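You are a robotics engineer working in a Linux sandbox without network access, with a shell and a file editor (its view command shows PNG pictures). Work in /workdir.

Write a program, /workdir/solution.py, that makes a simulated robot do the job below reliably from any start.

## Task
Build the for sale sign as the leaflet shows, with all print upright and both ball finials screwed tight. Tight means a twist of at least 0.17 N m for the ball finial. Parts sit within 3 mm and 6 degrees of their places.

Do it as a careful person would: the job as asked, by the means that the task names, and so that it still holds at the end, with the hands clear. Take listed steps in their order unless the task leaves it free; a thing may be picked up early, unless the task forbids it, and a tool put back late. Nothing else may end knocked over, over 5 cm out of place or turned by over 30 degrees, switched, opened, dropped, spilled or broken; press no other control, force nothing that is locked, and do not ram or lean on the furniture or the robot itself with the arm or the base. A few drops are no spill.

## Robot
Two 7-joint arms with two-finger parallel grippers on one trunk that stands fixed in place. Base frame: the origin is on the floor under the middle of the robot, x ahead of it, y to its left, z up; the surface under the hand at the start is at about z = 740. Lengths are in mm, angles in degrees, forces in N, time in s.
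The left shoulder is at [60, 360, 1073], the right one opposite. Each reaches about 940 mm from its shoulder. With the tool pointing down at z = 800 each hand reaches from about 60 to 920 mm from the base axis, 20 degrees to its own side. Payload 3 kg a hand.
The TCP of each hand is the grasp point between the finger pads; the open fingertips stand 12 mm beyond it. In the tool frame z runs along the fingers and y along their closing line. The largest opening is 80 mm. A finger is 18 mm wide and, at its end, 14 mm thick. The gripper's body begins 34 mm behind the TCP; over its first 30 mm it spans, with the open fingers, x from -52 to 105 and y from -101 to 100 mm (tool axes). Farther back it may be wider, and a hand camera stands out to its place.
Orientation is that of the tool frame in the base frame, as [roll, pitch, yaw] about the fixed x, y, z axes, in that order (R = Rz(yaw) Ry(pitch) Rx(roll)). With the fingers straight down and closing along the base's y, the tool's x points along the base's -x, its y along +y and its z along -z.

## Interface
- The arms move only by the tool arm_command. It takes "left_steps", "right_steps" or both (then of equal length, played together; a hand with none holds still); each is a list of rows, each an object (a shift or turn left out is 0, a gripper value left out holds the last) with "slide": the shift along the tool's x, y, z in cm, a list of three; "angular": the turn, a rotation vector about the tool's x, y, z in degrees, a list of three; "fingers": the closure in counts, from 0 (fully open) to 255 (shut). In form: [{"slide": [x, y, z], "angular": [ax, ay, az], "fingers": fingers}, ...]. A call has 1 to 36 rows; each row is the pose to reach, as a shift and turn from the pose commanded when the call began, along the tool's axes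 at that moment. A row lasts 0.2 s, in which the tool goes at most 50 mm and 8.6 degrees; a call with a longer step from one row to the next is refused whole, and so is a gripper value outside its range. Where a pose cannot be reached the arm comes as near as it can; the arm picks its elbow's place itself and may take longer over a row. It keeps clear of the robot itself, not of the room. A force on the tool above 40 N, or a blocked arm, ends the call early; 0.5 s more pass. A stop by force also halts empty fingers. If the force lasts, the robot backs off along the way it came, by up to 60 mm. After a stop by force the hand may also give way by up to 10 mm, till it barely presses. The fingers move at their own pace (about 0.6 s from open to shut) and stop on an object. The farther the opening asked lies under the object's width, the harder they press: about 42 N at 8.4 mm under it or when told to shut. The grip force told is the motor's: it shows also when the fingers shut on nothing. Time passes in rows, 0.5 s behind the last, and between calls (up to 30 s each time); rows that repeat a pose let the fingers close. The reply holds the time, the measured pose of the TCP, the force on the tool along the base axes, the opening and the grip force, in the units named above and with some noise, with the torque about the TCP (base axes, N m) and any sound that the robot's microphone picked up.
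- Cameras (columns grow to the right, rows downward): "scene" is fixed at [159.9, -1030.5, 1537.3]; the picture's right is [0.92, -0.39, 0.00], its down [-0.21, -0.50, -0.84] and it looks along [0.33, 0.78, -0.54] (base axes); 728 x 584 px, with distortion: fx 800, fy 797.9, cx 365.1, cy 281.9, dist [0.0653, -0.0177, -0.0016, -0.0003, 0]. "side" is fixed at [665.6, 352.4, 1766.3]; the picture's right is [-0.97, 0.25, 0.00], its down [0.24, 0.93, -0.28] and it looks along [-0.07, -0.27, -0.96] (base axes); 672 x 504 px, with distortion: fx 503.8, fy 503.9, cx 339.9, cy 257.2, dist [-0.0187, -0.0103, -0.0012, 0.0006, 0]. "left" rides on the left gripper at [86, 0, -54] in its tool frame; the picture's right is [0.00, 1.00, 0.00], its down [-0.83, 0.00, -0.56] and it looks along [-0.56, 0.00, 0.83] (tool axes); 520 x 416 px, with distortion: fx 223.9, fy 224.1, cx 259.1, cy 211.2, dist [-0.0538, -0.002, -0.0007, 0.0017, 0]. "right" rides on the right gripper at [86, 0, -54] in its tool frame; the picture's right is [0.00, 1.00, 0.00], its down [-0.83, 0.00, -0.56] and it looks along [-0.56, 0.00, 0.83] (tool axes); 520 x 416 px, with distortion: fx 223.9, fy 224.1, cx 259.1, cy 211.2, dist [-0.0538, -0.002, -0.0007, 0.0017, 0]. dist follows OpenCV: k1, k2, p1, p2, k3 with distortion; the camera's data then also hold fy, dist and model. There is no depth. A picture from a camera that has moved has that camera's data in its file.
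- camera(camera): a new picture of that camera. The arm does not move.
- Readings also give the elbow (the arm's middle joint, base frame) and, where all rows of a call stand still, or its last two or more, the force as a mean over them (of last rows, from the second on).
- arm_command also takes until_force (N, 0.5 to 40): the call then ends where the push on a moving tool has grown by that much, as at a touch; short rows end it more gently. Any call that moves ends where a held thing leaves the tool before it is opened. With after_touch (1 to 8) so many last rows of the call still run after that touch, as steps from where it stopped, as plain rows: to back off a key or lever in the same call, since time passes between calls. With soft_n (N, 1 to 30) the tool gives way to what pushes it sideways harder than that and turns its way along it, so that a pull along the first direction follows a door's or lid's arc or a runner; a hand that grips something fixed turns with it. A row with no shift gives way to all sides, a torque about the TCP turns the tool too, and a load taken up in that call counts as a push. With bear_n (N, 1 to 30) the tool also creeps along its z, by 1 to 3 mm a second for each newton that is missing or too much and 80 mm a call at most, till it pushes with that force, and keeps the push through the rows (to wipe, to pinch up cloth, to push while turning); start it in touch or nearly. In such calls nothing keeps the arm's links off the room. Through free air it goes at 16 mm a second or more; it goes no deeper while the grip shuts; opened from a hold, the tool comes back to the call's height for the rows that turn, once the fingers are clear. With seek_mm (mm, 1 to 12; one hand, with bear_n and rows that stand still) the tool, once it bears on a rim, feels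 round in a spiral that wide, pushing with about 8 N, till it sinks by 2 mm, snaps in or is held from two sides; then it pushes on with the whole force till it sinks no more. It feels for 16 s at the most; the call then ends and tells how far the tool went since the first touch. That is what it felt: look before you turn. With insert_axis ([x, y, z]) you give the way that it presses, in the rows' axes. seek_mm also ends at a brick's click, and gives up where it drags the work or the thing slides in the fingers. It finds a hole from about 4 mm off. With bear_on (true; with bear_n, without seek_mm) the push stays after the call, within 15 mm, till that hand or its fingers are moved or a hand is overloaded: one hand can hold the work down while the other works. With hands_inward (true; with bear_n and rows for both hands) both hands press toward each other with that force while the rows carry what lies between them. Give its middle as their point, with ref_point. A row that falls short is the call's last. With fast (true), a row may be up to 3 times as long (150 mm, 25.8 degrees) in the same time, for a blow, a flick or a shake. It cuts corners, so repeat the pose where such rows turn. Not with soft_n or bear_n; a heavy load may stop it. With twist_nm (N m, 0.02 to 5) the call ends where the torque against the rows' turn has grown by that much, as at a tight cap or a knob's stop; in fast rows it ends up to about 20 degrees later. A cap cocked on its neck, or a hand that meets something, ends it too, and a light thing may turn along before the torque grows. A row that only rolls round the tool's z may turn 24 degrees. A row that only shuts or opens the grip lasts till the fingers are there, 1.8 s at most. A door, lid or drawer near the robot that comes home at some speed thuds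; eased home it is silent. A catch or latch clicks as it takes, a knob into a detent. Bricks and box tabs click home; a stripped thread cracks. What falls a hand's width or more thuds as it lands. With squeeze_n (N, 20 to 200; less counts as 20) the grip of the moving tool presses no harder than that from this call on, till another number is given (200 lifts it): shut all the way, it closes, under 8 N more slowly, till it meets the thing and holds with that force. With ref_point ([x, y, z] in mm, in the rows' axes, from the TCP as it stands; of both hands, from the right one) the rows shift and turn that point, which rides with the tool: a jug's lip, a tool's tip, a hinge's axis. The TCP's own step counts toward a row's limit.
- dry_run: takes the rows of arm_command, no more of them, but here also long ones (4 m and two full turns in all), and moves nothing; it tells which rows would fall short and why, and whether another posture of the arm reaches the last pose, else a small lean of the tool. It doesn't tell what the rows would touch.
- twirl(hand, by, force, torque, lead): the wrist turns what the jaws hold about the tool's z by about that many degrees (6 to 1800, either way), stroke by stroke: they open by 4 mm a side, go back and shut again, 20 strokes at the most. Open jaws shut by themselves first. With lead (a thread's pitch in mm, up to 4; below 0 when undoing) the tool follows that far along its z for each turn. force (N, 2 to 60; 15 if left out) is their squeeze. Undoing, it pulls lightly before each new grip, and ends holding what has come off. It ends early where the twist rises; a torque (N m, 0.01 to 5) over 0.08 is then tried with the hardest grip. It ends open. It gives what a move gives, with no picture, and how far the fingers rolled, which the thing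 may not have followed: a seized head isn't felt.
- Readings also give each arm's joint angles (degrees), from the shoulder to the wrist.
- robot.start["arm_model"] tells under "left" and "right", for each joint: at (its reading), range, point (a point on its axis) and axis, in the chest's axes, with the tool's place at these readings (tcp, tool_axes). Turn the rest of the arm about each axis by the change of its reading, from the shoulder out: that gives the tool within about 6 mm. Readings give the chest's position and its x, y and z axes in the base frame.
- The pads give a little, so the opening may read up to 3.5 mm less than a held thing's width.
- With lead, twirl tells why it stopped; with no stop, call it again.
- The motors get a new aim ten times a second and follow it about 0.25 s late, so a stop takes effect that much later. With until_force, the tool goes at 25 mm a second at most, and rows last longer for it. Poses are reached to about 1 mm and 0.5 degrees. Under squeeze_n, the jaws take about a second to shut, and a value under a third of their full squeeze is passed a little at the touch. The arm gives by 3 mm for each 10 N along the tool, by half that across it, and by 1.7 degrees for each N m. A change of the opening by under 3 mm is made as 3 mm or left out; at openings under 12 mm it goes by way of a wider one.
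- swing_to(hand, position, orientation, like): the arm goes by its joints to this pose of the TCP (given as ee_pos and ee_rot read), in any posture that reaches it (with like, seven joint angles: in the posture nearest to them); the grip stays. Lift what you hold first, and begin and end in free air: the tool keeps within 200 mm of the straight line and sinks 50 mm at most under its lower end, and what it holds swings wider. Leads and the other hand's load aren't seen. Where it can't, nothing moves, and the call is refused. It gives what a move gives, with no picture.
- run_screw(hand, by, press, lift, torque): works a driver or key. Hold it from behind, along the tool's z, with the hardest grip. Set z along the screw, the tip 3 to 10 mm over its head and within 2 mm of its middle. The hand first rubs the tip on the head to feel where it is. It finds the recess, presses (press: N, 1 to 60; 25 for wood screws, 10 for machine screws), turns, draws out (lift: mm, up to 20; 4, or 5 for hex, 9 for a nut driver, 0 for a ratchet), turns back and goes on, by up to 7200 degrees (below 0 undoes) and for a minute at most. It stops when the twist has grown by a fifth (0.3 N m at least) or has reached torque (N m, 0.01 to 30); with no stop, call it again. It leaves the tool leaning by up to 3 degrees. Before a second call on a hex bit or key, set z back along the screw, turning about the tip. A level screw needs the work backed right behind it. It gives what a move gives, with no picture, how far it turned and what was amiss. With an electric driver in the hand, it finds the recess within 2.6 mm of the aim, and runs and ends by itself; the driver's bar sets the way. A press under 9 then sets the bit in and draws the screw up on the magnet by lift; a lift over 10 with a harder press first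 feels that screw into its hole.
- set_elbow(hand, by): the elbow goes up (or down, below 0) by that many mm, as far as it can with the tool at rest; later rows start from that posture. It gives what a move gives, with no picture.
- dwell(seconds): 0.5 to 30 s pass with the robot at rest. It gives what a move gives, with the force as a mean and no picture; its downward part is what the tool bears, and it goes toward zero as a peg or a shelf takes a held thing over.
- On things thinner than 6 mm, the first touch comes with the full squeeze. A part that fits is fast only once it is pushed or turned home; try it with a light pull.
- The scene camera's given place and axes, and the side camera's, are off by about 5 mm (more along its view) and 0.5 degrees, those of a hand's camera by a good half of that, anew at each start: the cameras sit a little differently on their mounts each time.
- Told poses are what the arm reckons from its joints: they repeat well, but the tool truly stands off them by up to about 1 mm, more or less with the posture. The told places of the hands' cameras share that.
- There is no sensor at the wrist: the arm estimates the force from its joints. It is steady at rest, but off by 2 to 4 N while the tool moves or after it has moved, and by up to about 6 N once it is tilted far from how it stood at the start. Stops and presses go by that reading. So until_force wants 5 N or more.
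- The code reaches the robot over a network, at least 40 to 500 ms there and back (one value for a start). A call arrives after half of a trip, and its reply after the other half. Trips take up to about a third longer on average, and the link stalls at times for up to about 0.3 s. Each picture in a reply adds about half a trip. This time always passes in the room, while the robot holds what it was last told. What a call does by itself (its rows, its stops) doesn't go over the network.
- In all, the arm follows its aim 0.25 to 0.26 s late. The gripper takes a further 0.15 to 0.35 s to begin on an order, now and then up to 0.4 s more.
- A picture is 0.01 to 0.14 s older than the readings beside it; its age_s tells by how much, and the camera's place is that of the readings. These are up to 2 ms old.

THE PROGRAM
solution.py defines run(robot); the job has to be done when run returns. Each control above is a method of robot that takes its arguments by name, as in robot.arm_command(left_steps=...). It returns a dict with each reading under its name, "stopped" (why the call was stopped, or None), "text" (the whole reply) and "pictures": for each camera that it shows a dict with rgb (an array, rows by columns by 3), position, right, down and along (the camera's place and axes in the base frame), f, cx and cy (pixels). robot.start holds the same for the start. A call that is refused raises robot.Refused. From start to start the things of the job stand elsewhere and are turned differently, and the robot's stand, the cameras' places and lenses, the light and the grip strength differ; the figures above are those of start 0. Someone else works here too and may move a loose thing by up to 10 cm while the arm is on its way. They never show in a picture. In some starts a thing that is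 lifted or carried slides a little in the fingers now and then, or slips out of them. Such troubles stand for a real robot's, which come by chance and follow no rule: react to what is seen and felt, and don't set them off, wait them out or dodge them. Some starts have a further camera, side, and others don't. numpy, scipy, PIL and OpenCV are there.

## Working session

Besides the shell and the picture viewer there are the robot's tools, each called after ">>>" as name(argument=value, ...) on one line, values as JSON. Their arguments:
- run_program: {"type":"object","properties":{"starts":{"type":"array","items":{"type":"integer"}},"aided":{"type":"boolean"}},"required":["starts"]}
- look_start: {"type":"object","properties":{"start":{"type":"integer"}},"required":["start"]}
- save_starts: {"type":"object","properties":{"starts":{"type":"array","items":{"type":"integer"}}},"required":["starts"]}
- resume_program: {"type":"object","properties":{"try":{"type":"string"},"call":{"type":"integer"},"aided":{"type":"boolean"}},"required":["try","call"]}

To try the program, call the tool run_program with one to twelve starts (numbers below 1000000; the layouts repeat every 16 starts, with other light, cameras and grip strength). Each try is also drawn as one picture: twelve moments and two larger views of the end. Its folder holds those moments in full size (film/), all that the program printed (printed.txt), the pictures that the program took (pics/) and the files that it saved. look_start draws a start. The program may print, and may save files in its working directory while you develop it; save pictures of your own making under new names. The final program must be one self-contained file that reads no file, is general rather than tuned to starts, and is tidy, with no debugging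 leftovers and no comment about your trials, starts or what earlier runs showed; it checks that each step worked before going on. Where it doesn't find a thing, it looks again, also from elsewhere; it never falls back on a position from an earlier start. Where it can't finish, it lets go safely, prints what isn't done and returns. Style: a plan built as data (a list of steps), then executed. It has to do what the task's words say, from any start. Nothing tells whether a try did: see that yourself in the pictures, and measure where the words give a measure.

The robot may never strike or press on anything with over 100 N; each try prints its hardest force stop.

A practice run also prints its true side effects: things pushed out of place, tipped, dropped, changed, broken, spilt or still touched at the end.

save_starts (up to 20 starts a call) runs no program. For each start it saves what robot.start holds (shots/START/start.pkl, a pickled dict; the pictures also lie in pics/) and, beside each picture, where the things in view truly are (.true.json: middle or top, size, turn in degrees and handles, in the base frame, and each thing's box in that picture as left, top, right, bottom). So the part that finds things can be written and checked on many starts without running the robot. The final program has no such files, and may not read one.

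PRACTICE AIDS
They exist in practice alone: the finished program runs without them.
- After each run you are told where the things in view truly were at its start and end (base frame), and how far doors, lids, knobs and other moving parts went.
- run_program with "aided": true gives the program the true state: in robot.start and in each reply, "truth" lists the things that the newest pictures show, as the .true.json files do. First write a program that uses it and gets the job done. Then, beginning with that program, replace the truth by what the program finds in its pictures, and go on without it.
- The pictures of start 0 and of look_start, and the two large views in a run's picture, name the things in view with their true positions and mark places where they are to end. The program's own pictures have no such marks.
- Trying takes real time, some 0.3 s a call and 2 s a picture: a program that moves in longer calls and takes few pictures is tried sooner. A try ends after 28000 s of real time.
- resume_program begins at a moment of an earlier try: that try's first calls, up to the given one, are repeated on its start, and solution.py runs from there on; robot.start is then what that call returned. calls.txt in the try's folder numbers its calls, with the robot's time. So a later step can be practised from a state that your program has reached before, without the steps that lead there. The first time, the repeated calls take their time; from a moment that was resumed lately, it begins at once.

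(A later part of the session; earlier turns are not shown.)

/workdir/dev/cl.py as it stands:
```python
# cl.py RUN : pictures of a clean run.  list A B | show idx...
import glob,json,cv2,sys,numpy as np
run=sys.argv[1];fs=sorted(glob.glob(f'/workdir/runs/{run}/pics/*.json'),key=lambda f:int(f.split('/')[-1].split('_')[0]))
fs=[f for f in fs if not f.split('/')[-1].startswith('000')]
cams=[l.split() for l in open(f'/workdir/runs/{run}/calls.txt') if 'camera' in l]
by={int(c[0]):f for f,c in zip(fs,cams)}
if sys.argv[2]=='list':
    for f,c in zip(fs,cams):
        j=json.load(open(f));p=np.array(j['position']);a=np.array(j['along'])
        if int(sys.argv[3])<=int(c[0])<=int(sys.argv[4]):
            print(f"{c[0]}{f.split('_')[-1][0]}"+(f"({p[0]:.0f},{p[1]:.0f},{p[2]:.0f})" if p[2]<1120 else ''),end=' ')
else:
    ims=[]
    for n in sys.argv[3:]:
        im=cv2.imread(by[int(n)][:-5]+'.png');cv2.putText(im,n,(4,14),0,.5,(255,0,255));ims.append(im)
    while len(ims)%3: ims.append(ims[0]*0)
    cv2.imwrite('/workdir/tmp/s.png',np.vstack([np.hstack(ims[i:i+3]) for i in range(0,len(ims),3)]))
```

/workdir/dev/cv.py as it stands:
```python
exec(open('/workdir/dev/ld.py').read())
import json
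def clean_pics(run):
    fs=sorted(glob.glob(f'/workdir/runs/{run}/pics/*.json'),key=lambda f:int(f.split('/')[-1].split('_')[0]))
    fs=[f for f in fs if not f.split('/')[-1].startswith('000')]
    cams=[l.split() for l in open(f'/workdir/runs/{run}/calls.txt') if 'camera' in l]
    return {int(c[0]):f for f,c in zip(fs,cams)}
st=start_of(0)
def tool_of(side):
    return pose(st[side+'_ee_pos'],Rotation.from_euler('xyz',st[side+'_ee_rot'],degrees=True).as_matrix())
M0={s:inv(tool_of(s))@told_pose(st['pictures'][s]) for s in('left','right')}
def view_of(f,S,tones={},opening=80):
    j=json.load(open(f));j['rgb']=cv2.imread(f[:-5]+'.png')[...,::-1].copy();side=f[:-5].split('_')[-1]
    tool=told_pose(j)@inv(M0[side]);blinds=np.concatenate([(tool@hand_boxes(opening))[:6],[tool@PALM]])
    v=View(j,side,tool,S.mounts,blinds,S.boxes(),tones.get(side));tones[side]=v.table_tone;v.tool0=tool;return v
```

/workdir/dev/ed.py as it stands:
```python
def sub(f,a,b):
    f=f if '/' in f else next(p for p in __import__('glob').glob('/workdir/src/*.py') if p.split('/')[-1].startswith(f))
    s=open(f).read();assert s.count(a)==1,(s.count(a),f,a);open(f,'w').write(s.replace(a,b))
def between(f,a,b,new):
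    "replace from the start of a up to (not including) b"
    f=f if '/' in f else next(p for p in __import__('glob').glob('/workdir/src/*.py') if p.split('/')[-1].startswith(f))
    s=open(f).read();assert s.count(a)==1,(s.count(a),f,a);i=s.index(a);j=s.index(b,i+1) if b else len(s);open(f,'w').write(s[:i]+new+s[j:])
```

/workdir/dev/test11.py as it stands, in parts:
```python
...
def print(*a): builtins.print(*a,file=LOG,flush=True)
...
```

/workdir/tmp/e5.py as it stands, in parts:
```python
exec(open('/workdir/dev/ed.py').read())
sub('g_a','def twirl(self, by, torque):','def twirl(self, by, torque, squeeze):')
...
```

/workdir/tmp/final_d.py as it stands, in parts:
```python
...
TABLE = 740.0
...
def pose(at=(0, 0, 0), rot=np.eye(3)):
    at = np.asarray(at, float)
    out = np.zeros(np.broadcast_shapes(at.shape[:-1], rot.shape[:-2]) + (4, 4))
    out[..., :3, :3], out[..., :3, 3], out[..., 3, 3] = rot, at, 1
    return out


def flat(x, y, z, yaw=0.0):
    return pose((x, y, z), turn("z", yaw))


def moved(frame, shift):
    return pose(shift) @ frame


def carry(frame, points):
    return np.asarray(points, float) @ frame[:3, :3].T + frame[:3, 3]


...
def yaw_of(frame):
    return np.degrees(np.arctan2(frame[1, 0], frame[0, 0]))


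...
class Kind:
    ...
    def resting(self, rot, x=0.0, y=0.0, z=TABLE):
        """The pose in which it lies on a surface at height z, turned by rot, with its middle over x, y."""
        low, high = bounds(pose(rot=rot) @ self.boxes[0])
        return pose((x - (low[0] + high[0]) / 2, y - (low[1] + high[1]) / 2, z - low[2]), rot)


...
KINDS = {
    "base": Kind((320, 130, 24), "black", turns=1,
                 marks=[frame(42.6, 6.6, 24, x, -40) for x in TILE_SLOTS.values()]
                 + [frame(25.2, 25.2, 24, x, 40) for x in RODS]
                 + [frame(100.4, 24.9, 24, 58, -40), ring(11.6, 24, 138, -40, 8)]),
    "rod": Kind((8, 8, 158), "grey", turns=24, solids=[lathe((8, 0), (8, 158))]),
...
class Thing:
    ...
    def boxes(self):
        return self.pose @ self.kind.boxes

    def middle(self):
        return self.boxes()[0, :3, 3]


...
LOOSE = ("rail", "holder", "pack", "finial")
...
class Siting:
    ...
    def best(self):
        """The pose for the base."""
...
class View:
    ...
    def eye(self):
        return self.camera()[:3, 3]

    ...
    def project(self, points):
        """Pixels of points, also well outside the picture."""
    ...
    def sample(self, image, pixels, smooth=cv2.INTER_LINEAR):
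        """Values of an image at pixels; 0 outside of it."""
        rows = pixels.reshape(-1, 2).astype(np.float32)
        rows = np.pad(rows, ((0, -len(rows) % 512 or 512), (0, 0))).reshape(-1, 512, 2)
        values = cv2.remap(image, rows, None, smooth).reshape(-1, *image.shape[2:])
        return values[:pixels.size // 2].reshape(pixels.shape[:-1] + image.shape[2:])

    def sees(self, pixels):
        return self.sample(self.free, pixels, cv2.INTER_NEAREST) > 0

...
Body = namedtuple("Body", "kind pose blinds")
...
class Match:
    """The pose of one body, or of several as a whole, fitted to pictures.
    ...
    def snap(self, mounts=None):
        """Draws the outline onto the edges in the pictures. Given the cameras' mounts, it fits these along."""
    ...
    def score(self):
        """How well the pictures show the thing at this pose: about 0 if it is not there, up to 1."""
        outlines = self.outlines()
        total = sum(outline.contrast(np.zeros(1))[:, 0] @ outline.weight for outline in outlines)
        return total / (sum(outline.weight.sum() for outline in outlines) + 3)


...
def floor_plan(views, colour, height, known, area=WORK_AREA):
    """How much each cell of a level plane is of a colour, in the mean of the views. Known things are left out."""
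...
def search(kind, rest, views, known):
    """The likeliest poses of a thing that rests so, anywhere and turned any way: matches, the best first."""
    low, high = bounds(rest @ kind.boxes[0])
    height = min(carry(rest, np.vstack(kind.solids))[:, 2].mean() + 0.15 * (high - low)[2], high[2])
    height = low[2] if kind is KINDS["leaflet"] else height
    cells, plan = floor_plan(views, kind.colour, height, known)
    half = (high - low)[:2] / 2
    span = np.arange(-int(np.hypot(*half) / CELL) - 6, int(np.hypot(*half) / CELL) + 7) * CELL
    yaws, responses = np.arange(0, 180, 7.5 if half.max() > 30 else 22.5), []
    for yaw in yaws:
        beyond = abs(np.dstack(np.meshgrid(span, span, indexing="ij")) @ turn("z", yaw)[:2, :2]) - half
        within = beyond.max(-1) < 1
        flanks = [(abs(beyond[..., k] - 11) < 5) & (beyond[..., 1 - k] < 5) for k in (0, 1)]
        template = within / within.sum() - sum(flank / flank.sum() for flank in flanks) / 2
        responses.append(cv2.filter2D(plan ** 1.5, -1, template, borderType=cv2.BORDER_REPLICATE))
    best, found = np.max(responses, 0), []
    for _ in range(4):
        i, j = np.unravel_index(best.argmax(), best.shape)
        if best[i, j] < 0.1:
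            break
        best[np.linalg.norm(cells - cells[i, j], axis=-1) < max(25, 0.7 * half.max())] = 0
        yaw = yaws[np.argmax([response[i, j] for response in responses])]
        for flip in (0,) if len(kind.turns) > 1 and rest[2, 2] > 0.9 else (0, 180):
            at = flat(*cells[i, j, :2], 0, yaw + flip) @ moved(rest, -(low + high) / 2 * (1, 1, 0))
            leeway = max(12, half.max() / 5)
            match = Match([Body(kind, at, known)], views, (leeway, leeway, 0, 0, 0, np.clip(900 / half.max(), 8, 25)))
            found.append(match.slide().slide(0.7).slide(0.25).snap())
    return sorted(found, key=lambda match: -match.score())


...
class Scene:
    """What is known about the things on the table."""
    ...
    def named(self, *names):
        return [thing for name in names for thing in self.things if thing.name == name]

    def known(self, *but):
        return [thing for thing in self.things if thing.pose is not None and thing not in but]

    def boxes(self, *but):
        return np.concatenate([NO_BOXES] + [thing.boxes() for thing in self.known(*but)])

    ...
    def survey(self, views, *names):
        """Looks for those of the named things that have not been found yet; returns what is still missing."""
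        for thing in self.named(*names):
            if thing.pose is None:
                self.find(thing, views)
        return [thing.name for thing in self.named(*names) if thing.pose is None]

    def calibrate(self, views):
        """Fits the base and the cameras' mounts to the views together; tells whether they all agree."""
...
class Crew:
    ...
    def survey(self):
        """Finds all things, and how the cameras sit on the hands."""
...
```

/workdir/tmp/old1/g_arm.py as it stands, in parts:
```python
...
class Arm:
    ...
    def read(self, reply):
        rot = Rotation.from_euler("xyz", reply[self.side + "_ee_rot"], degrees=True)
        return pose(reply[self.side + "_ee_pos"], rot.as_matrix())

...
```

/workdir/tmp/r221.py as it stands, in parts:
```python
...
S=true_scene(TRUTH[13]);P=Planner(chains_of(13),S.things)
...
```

View /workdir/tmp/s.png

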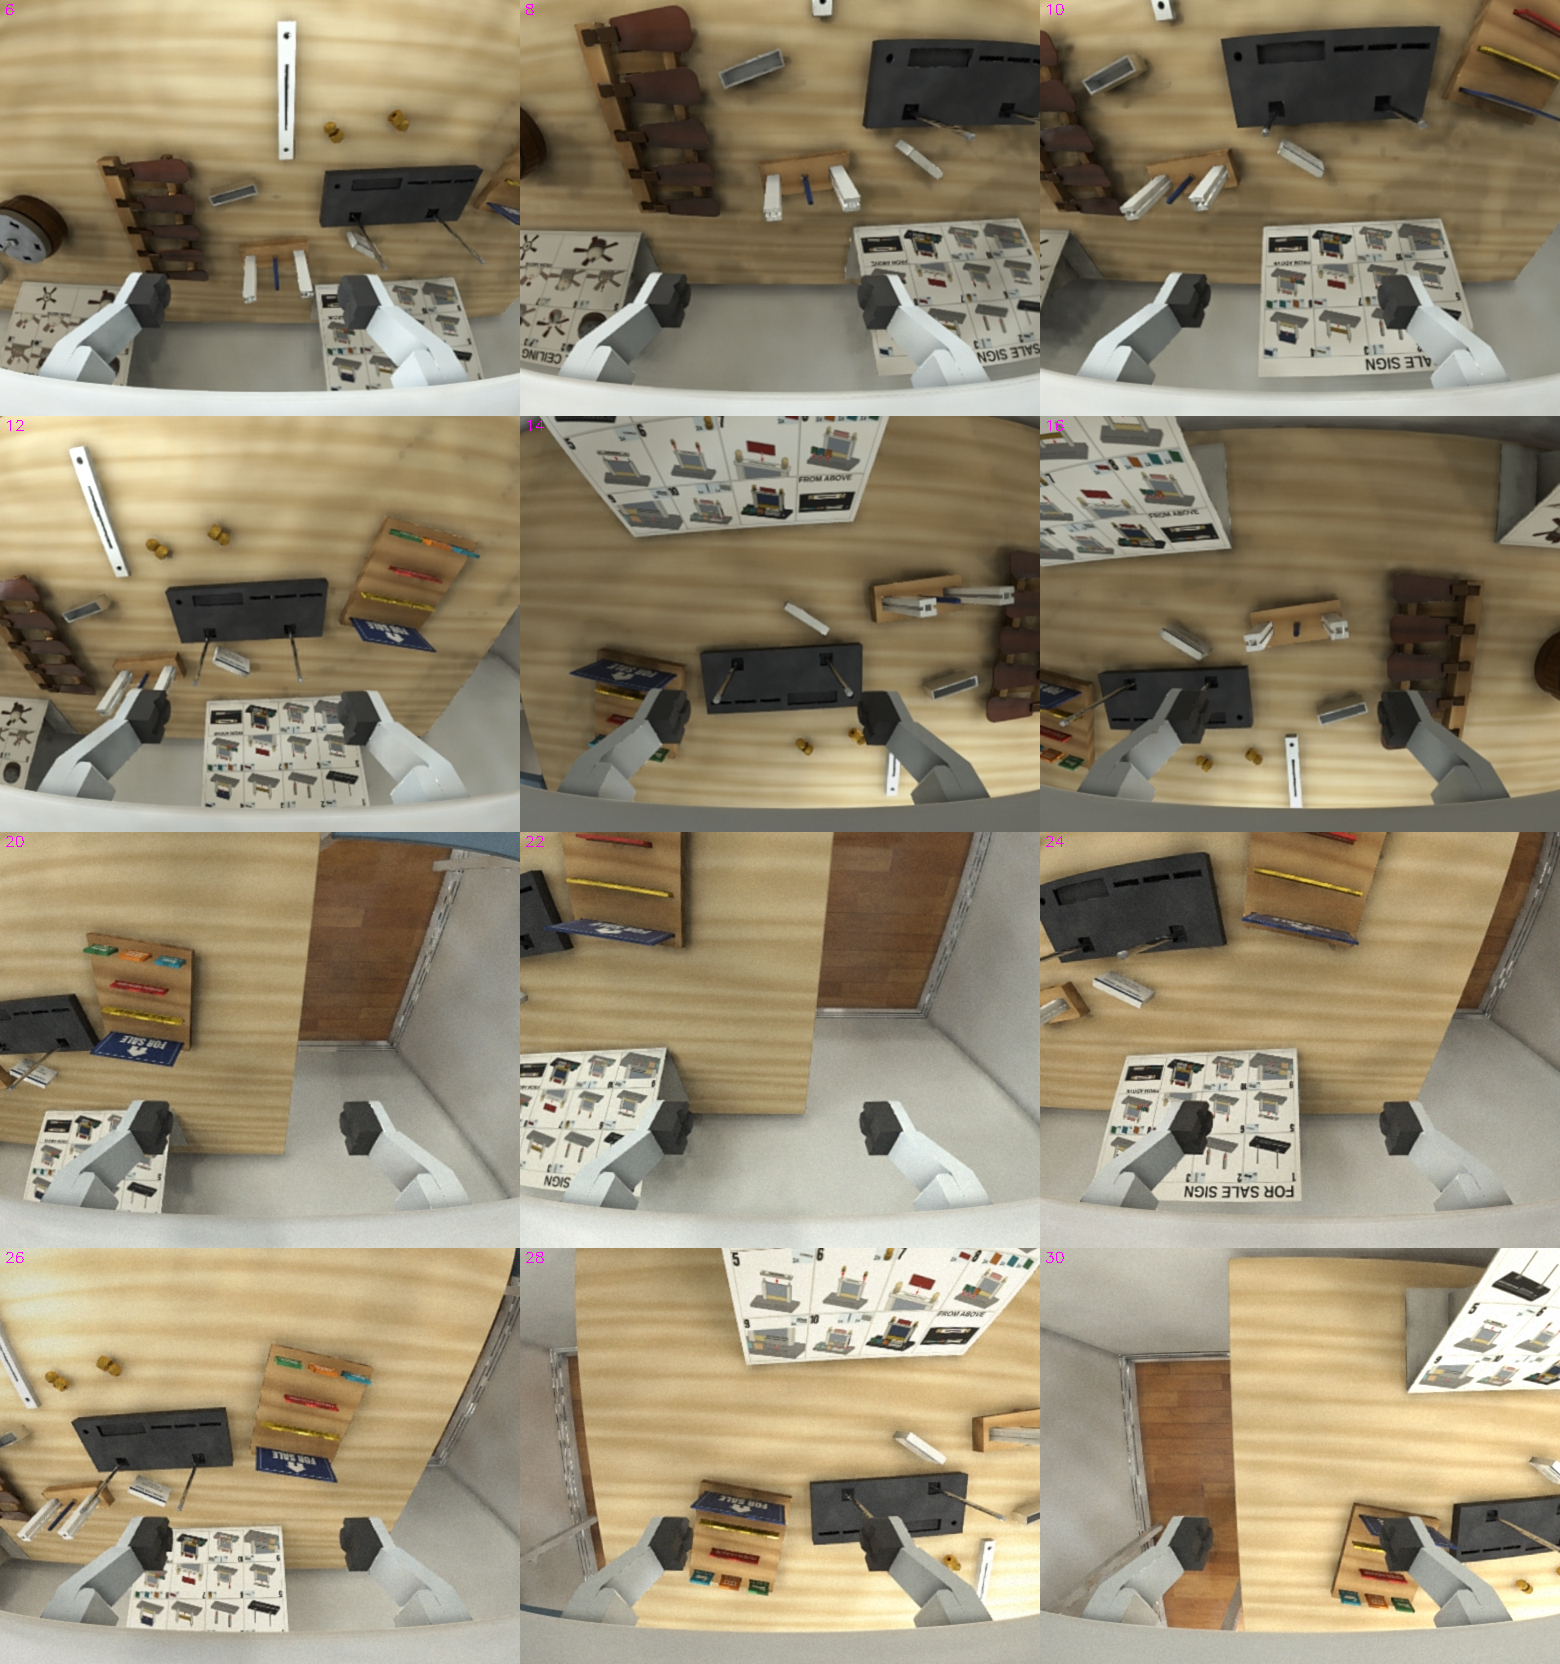

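```bash
cd /workdir && cat > tmp/r235.py <<'E'
exec(open('/workdir/dev/cv.py').read())
P=clean_pics('065_start235');S=Scene({k:m.copy() for k,m in M0.items()});ks=sorted(P)
def report(V):
    for n in('rack','stand'):
        k=KINDS[n]
        print(n,[((m.pose[:2,3]).round().tolist(),round(yaw_of(m.pose)),round(float(m.score()),2),round(float(m.agreement),2)) for m in search(k,k.resting(np.eye(3)),V,S.boxes())])
for a,b,c in((0,12,18),(18,39,45)):
    for t in S.things: t.pose=None
    V=[view_of(P[k],S) for k in ks[a:b]];print(S.survey(V,'base','leaflet'))
    V+=[view_of(P[k],S) for k in ks[b:c]];print(S.calibrate(V));report(V)
    cells,plan=floor_plan(V,'wood',TABLE+20,S.boxes());cv2.imwrite(f'/workdir/tmp/plan{a}.png',cv2.resize(plan*255,None,fx=2,fy=2))
    for n,at in(('rack',flat(532,192,TABLE,-101)),('stand',flat(762,-378,TABLE,-81))):
        print('true',n,round(float(Match([Body(KINDS[n],at,S.boxes())],V,(3,3,0,0,0,2)).snap().score()),2))
        pts=carry(at,np.array([(x,y,20 if n=='rack' else 28) for x in(-30,30) for y in((-60,0,60) if n=='rack' else(-20,20))]))
        print(np.array([np.median(v.sample(v.tones,v.project(pts)),0) for v in V if v.sees(v.project(pts)).all()]).round(2).T.tolist())
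print(S.survey(V,'rack','stand',*LOOSE))
for t in S.known(): print(t.name,t.middle(),round(yaw_of(t.pose),1))
E
time python3 tmp/r235.py | sed 's/0000*[0-9]*\b//g; s/9999*[0-9]*\b/9/g' | cut -c1-900; python3 -c "
import cv2,numpy as np
cv2.imwrite('/workdir/tmp/s.png',np.vstack([cv2.imread(f'/workdir/tmp/plan{a}.png') for a in(0,18)]))"
```

```text
[]
True
rack [([449.0, 207.0], 79, 0.38, 0.8), ([518.0, 212.0], 169, 0.34, 0.86), ([521.0, 138.0], 79, 0.2, 0.79), ([601.0, 197.0], 169, 0.19, 0.83)]
stand [([458.0, 199.0], 79, 0.34, 0.67), ([497.0, 140.0], 169, 0.32, 0.83), ([552.0, 242.0], 170, 0.18, 0.44), ([482.0, 255.0], 169, 0.17, 0.51)]
true rack 0.59
[[0.119, -0.0, 0.119, 0.119, 0.1, 0.119, 0.109, 0.129, 0.109], [-0.119, 0.05, -0.119, -0.159, -0.129, -0.14, -0.15, -0.039, -0.109], [-0.28, -0.209, -0.25, -0.239, -0.239, -0.259, -0.25, -0.469, -0.27], [-0.18, 0.05, -0.18, -0.219, -0.189, -0.189, -0.209, -0.219, -0.18]]
true stand 0.49
[[0.119, 0.109, -0.019, 0.079, 0.07, 0.09, 0.019, 0.029, -0.0, 0.059, 0.079, 0.07, 0.029], [-0.14, -0.129, 0.039, -0.039, -0.07, -0.129, -0.029, -0.039, 0.05, -0.07, -0.109, -0.1, -0.039], [-0.119, -0.05, 0.039, -0.09, -0.029, -0.0, -0.17, -0.07, -0.079, -0.159, -0.129, -0.029, -0.17], [-0.219, -0.219, 0.05, -0.079, -0.129, -0.209, -0.019, -0.059, 0.09, -0.109, -0.17, -0.17, -0.039]]
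[]
True
rack [([448.0, 208.0], 79, 0.35, 0.78), ([518.0, 212.0], 169, 0.34, 0.84), ([523.0, 146.0], 79, 0.2, 0.78), ([594.0, 162.0], 169, 0.15, 0.83)]
stand [([497.0, 140.0], 169, 0.33, 0.75), ([459.0, 199.0], 79, 0.32, 0.63), ([540.0, 244.0], 168, 0.21, 0.42), ([482.0, 255.0], 170, 0.18, 0.53)]
true rack 0.61
[[0.119, -0.009, 0.129, 0.119, 0.119, 0.119, 0.09, 0.119, 0.119, 0.119, 0.1, 0.119, 0.129, 0.129, 0.119], [-0.109, 0.07, -0.129, -0.109, -0.119, -0.119, -0.14, -0.14, -0.14, -0.14, -0.14, -0.129, -0.14, -0.14, -0.059], [-0.319, -0.159, -0.289, -0.349, -0.259, -0.159, -0.28, -0.239, -0.25, -0.23, -0.259, -0.28, -0.3, -0.27, -0.389], [-0.17, 0.07, -0.189, -0.18, -0.18, -0.2, -0.189, -0.2, -0.2, -0.2, -0.2, -0.189, -0.189, -0.209, -0.209]]
true stand 0.51
[[0.09, 0.1, -0.029, 0.07, 0.07, 0.1, 0.07, 0.109, 0.019, 0.029, 0.079, 0.059, 0.079, 0.029], [-0.14, -0.129, 0.039, 0.009, -0.07, -0.129, -0.119, -0.129, -0.029, -0.019, -0.109, -0.05, -0.109, -0.039], [-0.14, -0.109, 0.079, -0.029, -0.14, -0.05, 0.09, -0.17, -0.17, -0.029, -0.129, -0.019, -0.039, -0.189], [-0.2, -0.2, 0.05, -0.039, -0.1, -0.209, -0.2, -0.189, -0.009, -0.039, -0.15, -0.09, -0.17, -0.029]]
['rack', 'stand']
base [ 597.  -119.6  752. ] -86.5
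rod [631.5 -29.3 835. ] -86.5
rod [ 642.3 -204.9  835. ] -86.5
leaflet [964.5 -37.1 870.4] 93.6
rail [ 408.  -372.3  747. ] 3.3
finial [ 441.2 -166.1  752. ] 52.5
finial [ 460.1 -285.1  752. ] -133.6
holder [ 582.2 -469.1  757. ] 107.7
pack [ 725.1 -162.2  765.5] 57.9
[ WARN:0@11.783] global loadsave.cpp:1063 imwrite_ Unsupported depth image for selected encoder is fallbacked to CV_8U.

real	0m52.657s
user	0m52.444s
sys	0m0.585s
```

View /workdir/tmp/s.png

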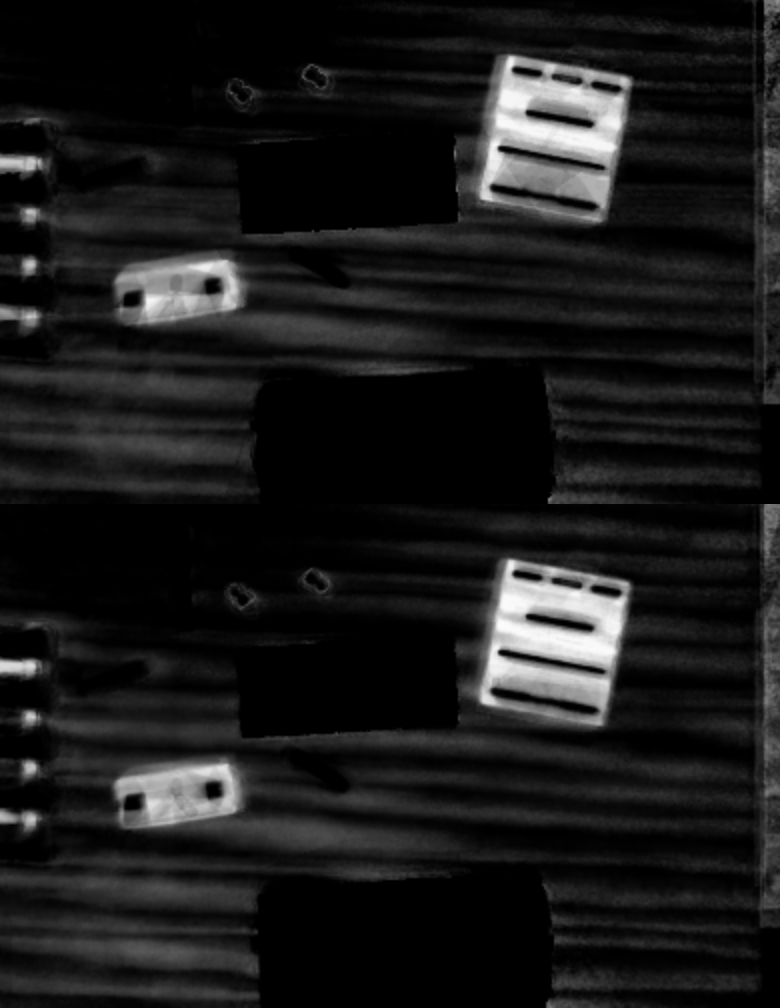

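```bash
cd /workdir && sed -n 1,157p src/f_finding.py; grep -n '"rack"\|"stand"' src/c_parts.py
```

```text
# ---------------------------------------------------------------- fitting shapes to pictures

MOUNT_PLAY = np.array([0.1, 0.1, 0.1, 0.35, 0.35, 0.35])    # by how much a camera may sit off its mount, as seen from the TCP


def twisted(twist, pivot):
    """The motion of a shift and a turn (six numbers) about a pivot pose."""
    return pivot @ pose(twist[:3], spun(twist[3:])) @ inv(pivot)


# Body: a kind of thing at a pose, with the boxes that may hide it.
Body = namedtuple("Body", "kind pose blinds")


class Outline:
    """Points along the contour of a thing and the rims of its holes, as far as one view shows them."""

    def __init__(self, view, kind, at, blinds, focus=None):
        self.view, self.kind = view, kind
        local_eye = carry(inv(at), view.eye())
        self.scale = min(view.focal[0] / np.linalg.norm(local_eye - kind.centre[:3, 3]), 2.5)       # pixels a mm
        loops = []
        for solid in kind.solids:
            rays = solid - local_eye
            axes = np.linalg.svd(np.clip(0, rays.min(0), rays.max(0))[None] + 1e-3 * rays.mean(0))[2]
            loops.append(solid[cv2.convexHull(np.float32(rays @ axes[1:].T / (rays @ axes[:1].T)), returnPoints=False)[:, 0]])
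        loops += [mark for mark in kind.marks if unit(local_eye - mark.mean(0))[2] > 0.35]
        starts, ends = np.vstack(loops), np.vstack([np.roll(loop, -1, 0) for loop in loops])
        loop = np.repeat(np.arange(len(loops)), [len(loop) for loop in loops])
        length = np.linalg.norm(view.project(carry(at, ends)) - view.project(carry(at, starts)), axis=1)
        number = np.clip(length / 2.5, 1, 80).astype(int)
        edge = np.repeat(np.arange(len(number)), number)
        along = (np.concatenate([np.arange(n) for n in number]) + 0.5) / number[edge]
        own = starts[edge] + along[:, None] * (ends - starts)[edge]
        points, loop = carry(at, own), loop[edge]
        pixels = view.project(points)
        normals = unit(view.project(carry(at, own + 0.5 * unit(ends - starts)[edge])) - pixels)[:, ::-1] * (1, -1)
        inward = view.project(carry(at, own + 0.02 * (np.array([one.mean(0) for one in loops])[loop] - own))) - pixels
        normals *= -np.sign((normals * inward).sum(1))[:, None]
        blinds = np.concatenate([blinds, view.blinds])
        keep = view.frames(pixels) & ~hidden(view.eye(), points, blinds) & (distances(points, blinds).min(-1, initial=9) > 1)
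        for index in range(len(kind.solids)):
            hull = pixels[loop == index].astype(np.float32)
            for i in np.nonzero(keep & (loop != index) & (loop < len(kind.solids)))[0]:
                keep[i] = cv2.pointPolygonTest(hull, tuple(pixels[i]), True) < -1
        self.points, self.pixels, self.normals, self.edge = (values[keep] for values in (points, pixels, normals, edge))
        self.contour = loop[keep] < len(kind.solids)
        self.weight = np.minimum(length / number / 2.5, 1)[self.edge]
        if focus is not None:
            self.weight *= 0.1 + 0.9 / (1 + (distances(self.points, focus).min(-1) / 40) ** 2)

    def across(self, image, offsets):
        return self.view.sample(image, self.pixels[:, None] + offsets[:, None] * self.normals[:, None])

    def contrast(self, offsets):
        """How much more the picture is of the thing's colour within an edge so far out than beyond it."""
        tint, light = self.view.colour(self.kind.colour), self.view.light
        within = np.maximum(self.across(tint, offsets - 1.2), 0.8 * self.across(tint, offsets - 1.2 - 1.3 * self.scale))
        beyond = self.across(tint, offsets + 2.6)
        rim = (3 * (self.across(light, offsets + 1.5) - self.across(light, offsets - 1.5))).clip(-1, 1)
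        step = within - beyond + within * beyond * abs(rim) / 2
        return np.where(self.contour[:, None], np.maximum(step, 0.7 * abs(rim)) if self.kind.shiny else step, rim)

    def edges(self, reach):
        """How far out the picture's edges lie, and how clear they are."""
        offsets = np.arange(-reach - 0.5, reach + 0.6, 0.5)
        slope = np.linalg.norm(self.across(self.view.rgb, offsets + 0.5) - self.across(self.view.rgb, offsets - 0.5), axis=2)
        near = (abs(np.subtract.outer(*[np.arange(len(slope))] * 2)) < 3) & np.equal.outer(self.edge, self.edge)
        slope, gate = (near @ values / near.sum(1, keepdims=True) for values in (slope, 0.25 + self.contrast(offsets).clip(0)))
        peak = (slope[:, 1:-1] >= slope[:, :-2]) & (slope[:, 1:-1] > slope[:, 2:])
        merit = peak * (slope ** 0.5 * gate * np.exp(-(offsets / reach) ** 2))[:, 1:-1]
        rows, best = np.arange(len(slope)), merit.argmax(1) + 1
        before, top, after = (slope[rows, best + i] for i in (-1, 0, 1))
        found = offsets[best] + (0.25 * (after - before) / np.maximum(2 * top - before - after, 1e-6)).clip(-0.3, 0.3)
        return found, peak.any(1) * self.weight * np.minimum(top / 20, 1) * np.minimum(gate[rows, best], 1)

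    def shifts(self, motions):
        """How far out the points move in the picture with each of some small motions."""
        return np.array([((self.view.project(carry(motion, self.points)) - self.pixels) * self.normals).sum(1)
                         for motion in motions]).T


class Match:
    """The pose of one body, or of several as a whole, fitted to pictures.

    play: by how much it may be off along and about the axes of a pivot (level and through its middle, if not given).
    focus: boxes near which its edges count the most.
    """

    def __init__(self, bodies, views, play, pivot=None, focus=None):
        self.bodies, self.views, self.focus = bodies, views, focus
        self.pose, self.motion = bodies[0].pose, np.eye(4)
        self.agreement = self.support = 0.0     # how much of the edges found, and of the whole outline, fits closely
        self.pivot = pose((self.pose @ bodies[0].kind.centre)[:3, 3]) if pivot is None else pivot
        self.play, self.amounts = np.diag(play).astype(float), np.zeros(6)

    def outlines(self):
        outlines = (Outline(view, kind, self.motion @ at, blinds, self.focus)
                    for view in self.views for kind, at, blinds in self.bodies)
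        return [outline for outline in outlines if outline.weight.sum() > 3]

    def shifts(self, outline):
        return 50 * outline.shifts([twisted(twist / 50, self.pivot) for twist in self.play])

    def move(self, amounts):
        motion = twisted(amounts @ self.play, self.pivot)
        self.pose, self.motion, self.amounts = motion @ self.pose, motion @ self.motion, self.amounts + amounts
        self.pivot = moved(self.pivot, carry(motion, self.pivot[:3, 3]) - self.pivot[:3, 3])

    def slide(self, span=1.0, axes=(0, 1, 5)):
        """Tries poses all over the play of some axes and takes the one at which the colours agree best."""
        outlines, offsets = self.outlines(), np.arange(-24, 24.1, 0.5)
        grid = np.linspace(-span, span, 13 if len(axes) > 2 else 25)
        trials = np.array(list(itertools.product(*(grid if k in axes else [0] for k in range(6)))), np.float32)
        score = -0.5 * np.linalg.norm(trials + self.amounts, axis=1)
        for outline in outlines:
            index = (trials @ np.float32(2 * self.shifts(outline).T) + 48.5).astype(int).clip(0, 96)
            score += outline.contrast(offsets)[np.arange(index.shape[1]), index] @ outline.weight
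        self.move(trials[score.argmax()])
        return self

    def alone(self, outline):
        """How far out the edges lie if the thing is fitted to this one view by itself, and how surely."""
        own = Match([self.bodies[0]._replace(pose=self.pose)], [outline.view], (16, 16, 0, 0, 0, 4)).slide().slide(0.3).snap()
        return outline.shifts([own.motion])[:, 0], outline.weight * max(own.score(), 0) * own.agreement ** 4

    def snap(self, mounts=None):
        """Draws the outline onto the edges in the pictures. Given the cameras' mounts, it fits these along."""
        done = np.r_[self.amounts, np.zeros(13)]
        columns = {"right": slice(6, 12), "left": slice(12, 18)} if mounts else {}
        for reach in (10.0, 4.0, 3.0, 2.0, 2.0, 2.0) if mounts else (3.0, 2.0, 2.0):
            rows, offsets, weights = [np.zeros((0, 19))], [[]], [[]]
            outlines = self.outlines()
            for outline in outlines:
                row = np.zeros((len(outline.points), 19))
                row[:, :6], row[:, -1] = self.shifts(outline), 0.15 * outline.contour
                if mounts:
                    nudges = [twisted(-twist / 10, outline.view.tool) for twist in np.diag(MOUNT_PLAY)]
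                    row[:, columns[outline.view.side]] = 10 * outline.shifts(nudges)
                offset, weight = self.alone(outline) if reach > 4 else outline.edges(reach)
                rows, offsets, weights = rows + [row], offsets + [offset], weights + [weight]
            rows, offsets, weights = (np.concatenate(values) for values in (rows, offsets, weights))
            step = np.zeros(19)
            for scale in max(reach / 2, 1) * np.array([1.5, 1.0, 0.6, 0.4, 0.4]):
                trust = weights / (1 + ((offsets - rows @ step) / scale) ** 2)
                step = np.linalg.solve(rows.T @ (trust[:, None] * rows) + np.eye(19), rows.T @ (trust * offsets) - done)
            done[:18] += step[:18]
            self.move(step[:6])
            for side, column in columns.items():
                mounts[side] = twisted(step[column] * MOUNT_PLAY, np.eye(4)) @ mounts[side]
        fitting = weights @ (abs(offsets - rows @ step) < 0.8)
        self.agreement = fitting / max(weights.sum(), 1)
        self.support = fitting / (sum(outline.weight.sum() for outline in outlines) + 3)
        return self

171:    "rack": Kind((185, 220, 20), "wood"),
172:    "stand": Kind((170, 70, 28), "wood"),
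193:KEPT = {"post": ("stand", 10), "pen": ("stand", 37),
194:        **{name: ("rack", 6) for name in ("strip", "panel", "plate", *TILE_SLOTS)}}
195:PLACES = {"stand": [(-60, 0), (0, 0), (60, 0)],
196:          "rack": [(0, -30), (0, 30)] + [(x, y) for x in (-60, 0, 60) for y in (-90, 90)]}
```

```bash
cd /workdir && cat > tmp/e1.py <<'E'
exec(open('/workdir/dev/ed.py').read())
sub('f_fi','''        best[np.linalg.norm(cells - cells[i, j], axis=-1) < max(25, 0.7 * half.max())] = 0
        yaw = yaws[np.argmax([response[i, j] for response in responses])]
        for flip in (0,) if len(kind.turns) > 1 and rest[2, 2] > 0.9 else (0, 180):
            at = flat(*cells[i, j, :2], 0, yaw + flip) @ moved(rest, -(low + high) / 2 * (1, 1, 0))
''','''        near = np.linalg.norm(cells - cells[i, j], axis=-1) < max(25, 0.7 * half.max())
        best[near] = 0
        peaks = [(np.argmax([response[i, j] for response in responses]), cells[i, j])]
        if half.min() > 0.8 * half.max():       # nearly square: it may as well lie crosswise
            crosswise = (peaks[0][0] + len(yaws) // 2) % len(yaws)
            peaks.append((crosswise, cells[near][responses[crosswise][near].argmax()]))
        for (k, spot), flip in itertools.product(peaks, (0,) if len(kind.turns) > 1 and rest[2, 2] > 0.9 else (0, 180)):
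            at = flat(*spot[:2], 0, yaws[k] + flip) @ moved(rest, -(low + high) / 2 * (1, 1, 0))
''')
E
python3 tmp/e1.py && cat > tmp/sv.py <<'E'
exec(open('/workdir/dev/cv.py').read())
orig=Scene.find_kept
def fk(self,thing,views):
    s=orig(self,thing,views);OUT.append(f'{thing.name[:5]} {s:.2f}');return s
Scene.find_kept=fk
for run in sys.argv[1:]:
    OUT=[];P=clean_pics(run);S=Scene({k:m.copy() for k,m in M0.items()});ks=sorted(P)
    V=[view_of(P[k],S) for k in ks[:12]];S.survey(V,'base')
    V+=[view_of(P[k],S) for k in ks[12:18]];c=S.calibrate(V)
    k=KINDS['rack'];cand=[((m.pose[:2,3]).round().astype(int).tolist(),round(yaw_of(m.pose)),round(float(m.score()),2)) for m in search(k,k.resting(np.eye(3)),V,S.boxes())][:4]
    print(run,c,S.survey(V,'rack','stand'),cand,[t.middle() for t in S.named('rack','stand') if t.pose is not None],'\n   ',OUT,flush=True)
E
(python3 tmp/sv.py 065_start235 065_start229 065_start230 065_start231 > tmp/sv1.txt 2>&1 &) ; python3 tmp/sv.py 065_start232 065_start233 065_start234; sleep 15; cat tmp/sv1.txt; cat tmp/r221.py; ls runs | tail -45 | tr '\n' ' '
```

```text
065_start232 True [] [([689, 387], 93, 0.63), ([689, 387], 93, 0.63), ([670, 404], 3, 0.47), ([670, 404], 3, 0.47)] [array([688.8, 387.2, 750. ]), array([ 814.6, -259.6,  754. ])] 
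    ['strip 0.86', 'panel 0.45', 'plate 0.85', 'orang 0.83', 'teal  0.64', 'green 0.69', 'post 0.68', 'post 0.62', 'pen 0.46']
065_start233 True [] [([584, 193], 87, 0.57), ([584, 193], 87, 0.57), ([500, 198], 86, 0.43), ([568, 212], -3, 0.36)] [array([583.9, 192.7, 750. ]), array([ 796.2, -426.9,  754. ])] 
    ['strip 0.91', 'panel 0.60', 'plate 0.92', 'orang 0.84', 'teal  0.73', 'green 0.69', 'post 0.76', 'post 0.75', 'pen 0.45']
065_start234 True [] [([772, 208], 87, 0.65), ([772, 208], 87, 0.65), ([755, 226], -3, 0.51), ([760, 228], 175, 0.45)] [array([772. , 207.7, 750. ]), array([ 852.8, -396. ,  754. ])] 
    ['strip 0.92', 'panel 0.71', 'plate 0.94', 'orang 0.87', 'teal  0.74', 'green 0.83', 'post 0.83', 'post 0.79', 'pen 0.59']
065_start235 True [] [([531, 192], 79, 0.59), ([531, 192], 79, 0.59), ([449, 207], 79, 0.38), ([518, 212], 169, 0.34)] [array([531.4, 191.8, 750. ]), array([ 761.9, -377.6,  754. ])] 
    ['strip 0.80', 'panel 0.66', 'plate 0.91', 'orang 0.80', 'teal  0.72', 'green 0.79', 'post 0.81', 'post 0.80', 'pen 0.67']
065_start229 True [] [([741, 209], 100, 0.58), ([741, 209], 100, 0.58), ([721, 224], 10, 0.46), ([721, 224], 10, 0.46)] [array([741.1, 209.4, 750. ]), array([ 888.1, -386.9,  754. ])] 
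    ['strip 0.88', 'panel 0.62', 'plate 0.92', 'orang 0.85', 'teal  0.69', 'green 0.74', 'post 0.82', 'post 0.73', 'pen 0.52']
065_start230 True [] [([622, 357], 91, 0.58), ([622, 357], 91, 0.58), ([604, 375], 1, 0.42), ([604, 375], 1, 0.42)] [array([621.5, 357.3, 750. ]), array([ 850.3, -237.2,  754. ])] 
    ['strip 0.92', 'panel 0.57', 'plate 0.91', 'orang 0.83', 'teal  0.70', 'green 0.77', 'post 0.78', 'post 0.77', 'pen 0.37']
exec(open('/workdir/dev/ld.py').read())
S=true_scene(TRUTH[13]);P=Planner(chains_of(13),S.things)
shift_along(S.things,S.base,flat(751,-113.5,TABLE,91.3))
for step in PLAN[:10]:
    if isinstance(step,Screw): p.pose,p.steps=S.base.pose@pose(step.seat),p.steps+(step,);continue
    p=P.spare(step.part)[0];p.pose,p.fitted,p.steps,p.holder=S.base.pose@pose(step.seat),True,(step,),None
t=S.named('orange tile')[0];seat=P.seat(PLAN[10])
def tilt(T): return int(np.degrees(np.arccos(np.clip(-T[2,2],-1,1))))
for U in (box((-1,1),(-1,1),(0,1)),UNDER_RAIL):
    UNDER_RAIL=U;keep=t.pose,t.holder
    c=P.route(t,seat);print('rack',c and (c.cost,c.side,c.width,tilt(c.reach.tool)))
    for yaw in(35,125,215,305):
        t.holder=None;t.pose=t.kind.resting(turn('z',yaw)@turn('x',90),738,15,764)
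        c=P.route(t,seat);print(yaw,c and (round(c.cost),c.side,c.width,c.reach.tool[:3,3],c.reach.tool[:3,0],tilt(c.reach.tool),[round(clearance((moved(c.reach.tool,h*UP)@hand_boxes(47))[None],S.boxes(t))[0],1) for h in range(0,130,20)]))
    t.pose,t.holder=keep
t.holder=None
for xy in((738,15),(778,-40),(750,-100)):
    t.pose=t.kind.resting(turn('z',305)@turn('x',90),*xy,764);t0=time.time()
    c=P.route(t,seat);d=None if c else P.drag(t);print(xy,c and round(c.cost),d and (round(d[0].cost),d[0].side,tilt(d[0].reach.tool),d[1]),time.time()-t0)
055_start182 055_start186 055_start188 055_start189 055_start190 056_start181 057_start192 057_start193 057_start195 057_start199 057_start201 057_start203 057_start207 058_start164 059_start192 060_start208 060_start209 060_start210 060_start211 060_start212 060_start213 060_start214 061_start215 061_start216 061_start217 061_start218 061_start219 061_start220 061_start221 062_start221 063_start221 064_start222 064_start223 064_start224 064_start225 064_start226 064_start227 064_start228 065_start229 065_start230 065_start231 065_start232 065_start233 065_start234 065_start235 
```

```bash
cd /workdir && python3 dev/cl.py 065_start234 list 760 900; sed -n 535,720p src/d_planner.py
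```

```text
762r(719,-183,902) 766r(689,30,934) 771r 773r 775r 777r 779r 781r 785l 787l 789l 791l 793l 795l 799r(872,-154,871) 803r(718,-183,902) 807r(833,72,1009) 812r 814r 816r 818r 820r 822r 826l 828l 830l 832l 834l 836l 840r(872,-153,871) 844r(719,-182,903) 848r(833,73,1009) 853r 855r 857r 859r 861r 863r 867l 869l 871l 873l 875l 877l 881r(872,-153,871) 885r(718,-183,902) 889r(832,72,1010) 894r 896r 898r 900r             strain, perches, joints = self.from_above(side, tools, hovers, self.obstacles(part))
            cost = strain + self.stretch(side, tools) + ((joints[:, 6] - (chain.low[6] + chain.high[6]) / 2) / 60) ** 2
            i = cost.argmin()
            found.append((side, Reach(cost[i], at, tools[i], hovers[i], perches[i], joints[i])))
        return min(found, key=lambda way: way[1].cost)

    # ---- places to look from

    def lookouts(self, side, points, distance, dip, blinds, busy=NO_BOXES, facing=None):
        """Ways for a hand to places from which its camera sees some points, the best first; each well apart from the others.

        It should look from about a distance and dip, and if asked along a line. blinds hide the view. busy: the other arm.
        """
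        grid = itertools.product(range(0, 360, 15), (-25, -12, 0, 12, 25), range(0, 360, 45), (0.85, 1.0, 1.25, 1.55))
        yaw, steeper, roll, farther = np.array(list(grid), float).T
        sights = pointing(yaw, 90 - dip - steeper)
        eyes = points.mean(0) - sights[..., 2] * distance * farther[:, None]
        rots = sights @ turn("z", roll) @ turn("y", 25)
        tools = pose(eyes - rots @ LENS, rots)
        cost = self.stretch(side, tools) + (steeper / 15) ** 2 + 6 * abs(farther - 0.95) + 2 * (1 + rots[:, 2, 2]) ** 2
        if facing is not None:
            cost += (np.degrees(np.arccos(abs(sights[..., 2] @ facing).clip(0, 1))) / 28) ** 2
        live = np.nonzero((cost < 20) & (rots[:, 2, 2] < 0.3))[0]
        hovers = tools.copy()
        hovers[:, 2, 3] = np.maximum(tools[:, 2, 3], TRANSIT - 50)
        obstacles = np.concatenate([self.obstacles(), busy])
        for part in (0.0, 0.35, 0.7, 1.0):
            on_the_way = tools[live] + part * (self.perches(side, hovers[live]) - tools[live])
            live = live[clearance(on_the_way[:, None] @ hand_boxes(80), obstacles, 30.0) > 28]
        unseen = hidden(eyes[live, None], points, blinds).mean(1)
        cost[live] += np.where(unseen < 0.65, 12 * unseen, np.inf)
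        live = live[shortlist(yaw[live], cost[live], 25)]
        strain, perches, joints = self.from_above(side, tools[live], hovers[live], obstacles)
        cost = cost[live] + strain + self.distaste(tools[live])
        while cost.min(initial=np.inf) < 40:
            i = cost.argmin()
            yield Reach(cost[i], None, tools[live[i]], hovers[live[i]], perches[i], joints[i])
            cost[sights[live, :, 2] @ sights[live[i], :, 2] > np.cos(np.radians(40))] = np.inf

    # ---- looking ahead

    def ahead(self, at, count, left=None):
        """The table as it will be with the base at this pose, once the first steps of the plan are done."""
        later = Planner(self.chains, [copy.copy(thing) for thing in self.things], self.clutter, self.shunned)
        shift_along(later.things, later.base, at)
        for step in pending(self.things):
            if isinstance(step, Fit) and PLAN.index(step) < count:
                part = next(twin for thing, twin in zip(self.things, later.things)
                            if twin.name == step.part and not twin.fitted and thing is not left)
                part.pose, part.fitted, part.steps = at @ pose(step.seat), True, (step,)
        return later

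    def sweep(self, goal):
        return np.array([between(self.base.pose, goal, part) for part in np.linspace(0, 1, 7)]) @ self.base.kind.boxes[0]

    def outlook(self, part, at):
        """The table as it will be when a part has its turn, with the base at this pose, and the part's seat."""
        step = [step for step in pending(self.things) if isinstance(step, Fit) and step.part == part.name][-1]
        later = self.ahead(at, PLAN.index(step), part)
        return later, later.seat(step)

    def loose(self):
        return [thing for thing in self.things if thing.name in LOOSE and not thing.fitted and thing.pose is not None]

    def hemmed_in(self, at):
        """The loose parts that will be hard to get at when their turn comes, with the base at this pose."""
        laters = [(part, self.outlook(part, at)[0]) for part in self.loose()]
        return [part for part, later in laters if later.ease(later.things[self.things.index(part)]) > AWKWARD]

    def hauls(self, goal):
        """Ways for both hands, each on a rod, to slide the base to a pose; or None."""
        path = np.array([between(self.base.pose, goal, part) for part in np.linspace(0, 1, 4)])
        yaws, leans = np.array(list(itertools.product(range(0, 360, 15), (0, -20, -40, 20)))).T
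        obstacles, pairs = self.obstacles(*self.sign()), []
        for rods in (RODS, RODS[::-1]):
            found = []
            for (side, chain), x in zip(self.chains.items(), rods):
                tools = path[:, None] @ pose((x, 40, 160), pointing(yaws, leans))
                hovers = moved(tools[0], (0, 0, 60))
                cost, perches, joints = self.from_above(side, tools[0], hovers, obstacles)
                pulls = unit(np.diff(tools[..., :3, 3], axis=0))
                slippery = 10 * (1 - (pulls * tools[1:, :, :3, 1]).sum(-1) ** 2).mean(0) + abs(leans) / 40
                hands, postures = tools[:, :, None] @ hand_boxes(40), [joints]
                for tool, hand in zip(tools, hands):
                    now, strain = chain.solve(tool, postures[-1])
                    blocked = (clearance(hand, obstacles) < 5) | (strides(now, postures[-1]) > 50)
                    cost = np.where(blocked, np.inf, np.maximum(cost, strain + self.stretch(side, tool)))
                    postures.append(now)
                found.append([(Reach(cost[i] + slippery[i], goal, tools[0, i], hovers[i], perches[i], joints[i]),
                               hands[0, i], link_balls(chain, np.array(postures)[:, i]))
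                              for i in np.argsort(cost + slippery)[:40] if cost[i] < 15])
            pairs += itertools.product(*found)
        for (left, hand, (a, radii)), (right, other, (b, _)) in sorted(pairs, key=lambda pair: pair[0][0].cost + pair[1][0].cost):
            links = np.linalg.norm(a[:, :, None] - b[:, None], axis=-1) - radii[:, None] - radii
            if links.min() > 50 and clearance(hand[None], other, 50.0)[0] > 40:
                return dict(zip(self.chains, (left, right)))
        return None


class Siting:
    """Finds the nearest place for the base at which the arms reach every seat."""

    def __init__(self, planner):
        self.planner = planner
        self.loose = planner.loose()
        fixed = [thing for thing in planner.things if thing not in self.loose]
        self.fixed = Planner(planner.chains, fixed, planner.clutter).obstacles(*planner.sign())[1:]
        self.bare = planner.ahead(planner.base.pose, 0)
        for thing, twin in zip(planner.things, self.bare.things):
            twin.pose = twin.pose if thing in fixed else None
        self.tries = {count: self.worth_trying(count) for count, step in enumerate(PLAN) if isinstance(step, Fit)}
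        self.tests = [functools.partial(self.seating, count) for count in range(len(PLAN))]
        for part in self.loose:
            if self.bare.ease(part) > AWKWARD:
                self.tests.append(functools.partial(self.taking, part, *self.worth_taking(part)))

    def worth_trying(self, count):
        """Arms and grips for a step; the cost of each includes that of getting the part into the grip."""
        step, now = PLAN[count], self.planner
        later = now.ahead(now.base.pose, count)
        part = later.spare(step.part)[0]
        sign, grips = Planner(now.chains, later.sign()), grips_of(part.kind)
        index = shortlist(grips.bearing, grips.cost + sign.hand_room(part, grips, sign.seat(step))[0].min(1), 1)
        price = 12.0 if part.holder and step.part != "strip" else 0.0
        regripped = [Choice(grips.cost[i] + price, side, grips.tools[i], grips.width[i], None)
                     for side in now.chains for i in index]
        direct = later.choices(part, [site_of(part)]) if price else []
        return [[choice._replace(cost=choice.cost - choice.reach.cost) for choice in direct], regripped]

    def worth_taking(self, part):
        """Choices with which a loose part could be picked, and pulled, if the base and the posts were gone."""
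        free = self.bare.ahead(moved(self.bare.base.pose, (0, 0, -500)), 2)
        return free.choices(part, [site_of(part)]), free.choices(part, [just(part.pose)], askew(part))

    def taking(self, part, picks, pulls, at):
        """The cost of taking a hemmed-in part before or after the posts are up."""
        costs = [100.0]
        for later in self.bare.ahead(at, 0), self.bare.ahead(at, 2):
            costs += [way.cost for _, way in later.with_grips(part, picks, site_of(part))]
            wide = [choice._replace(cost=way.cost, reach=way) for choice, way in later.with_grips(part, pulls, just(part.pose))]
            costs += [choice.cost + 3 for choice, _ in later.pulls(part, wide)]
        return min(costs)

    def seating(self, count, at):
        """The cost of a step of the plan."""
        step, later = PLAN[count], self.bare.ahead(at, count)
        if isinstance(step, Screw):
            return 2 * later.upright_reach(None, at @ pose(step.seat), 21)[1].cost
        part, cost = later.spare(step.part)[0], np.inf
        for choices in self.tries[count]:
            if choices and cost > 8 + cheapest(choices).cost:
                cost = min([cost] + [choice.cost + way.cost for choice, way in later.with_grips(part, choices, later.seat(step))])
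        return cost

    def burden(self, at, limit):
        """How awkward the job is with the base at a pose; inf from the limit on."""
        total = 0.0
        for index, test in enumerate(self.tests):
            total += max(0.0, test(at) - 8)
            if total >= limit:
                self.tests.insert(0, self.tests.pop(index))
                return np.inf
        return total

    def best(self):
        """The pose for the base."""
        start = self.planner.base.pose
        best, least = start, min(self.burden(start, 200.0), 200.0)
        moves = np.array(list(itertools.product(range(-240, 61, 30), range(-180, 181, 30), range(-90, 91, 15))), float)
        parts = np.linspace(0, 1, 7)[1:, None, None] * moves
        shifts = start[:3, 3] + parts * (1, 1, 0)
        paths = pose(shifts, turn("z", parts[..., 2]) @ start[:3, :3]).swapaxes(0, 1)
        sweeps = paths @ self.planner.base.kind.boxes[0]
        price = 35 + np.hypot(moves[:, 0], moves[:, 1]) / 15 + abs(moves[:, 2]) / 6
        for part in self.loose:
            price += 10 * (clearance(sweeps, part.boxes(), 20.0) < 15)
        price[clearance(sweeps, self.fixed, 15.0) < 12] = np.inf
        for index in np.argsort(price)[:500]:
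            if price[index] >= least:
                break
            cost = price[index] + self.burden(paths[index, -1], least - price[index])
            if cost < least and self.planner.hauls(paths[index, -1]):
                best, least = paths[index, -1], cost
        return best
```

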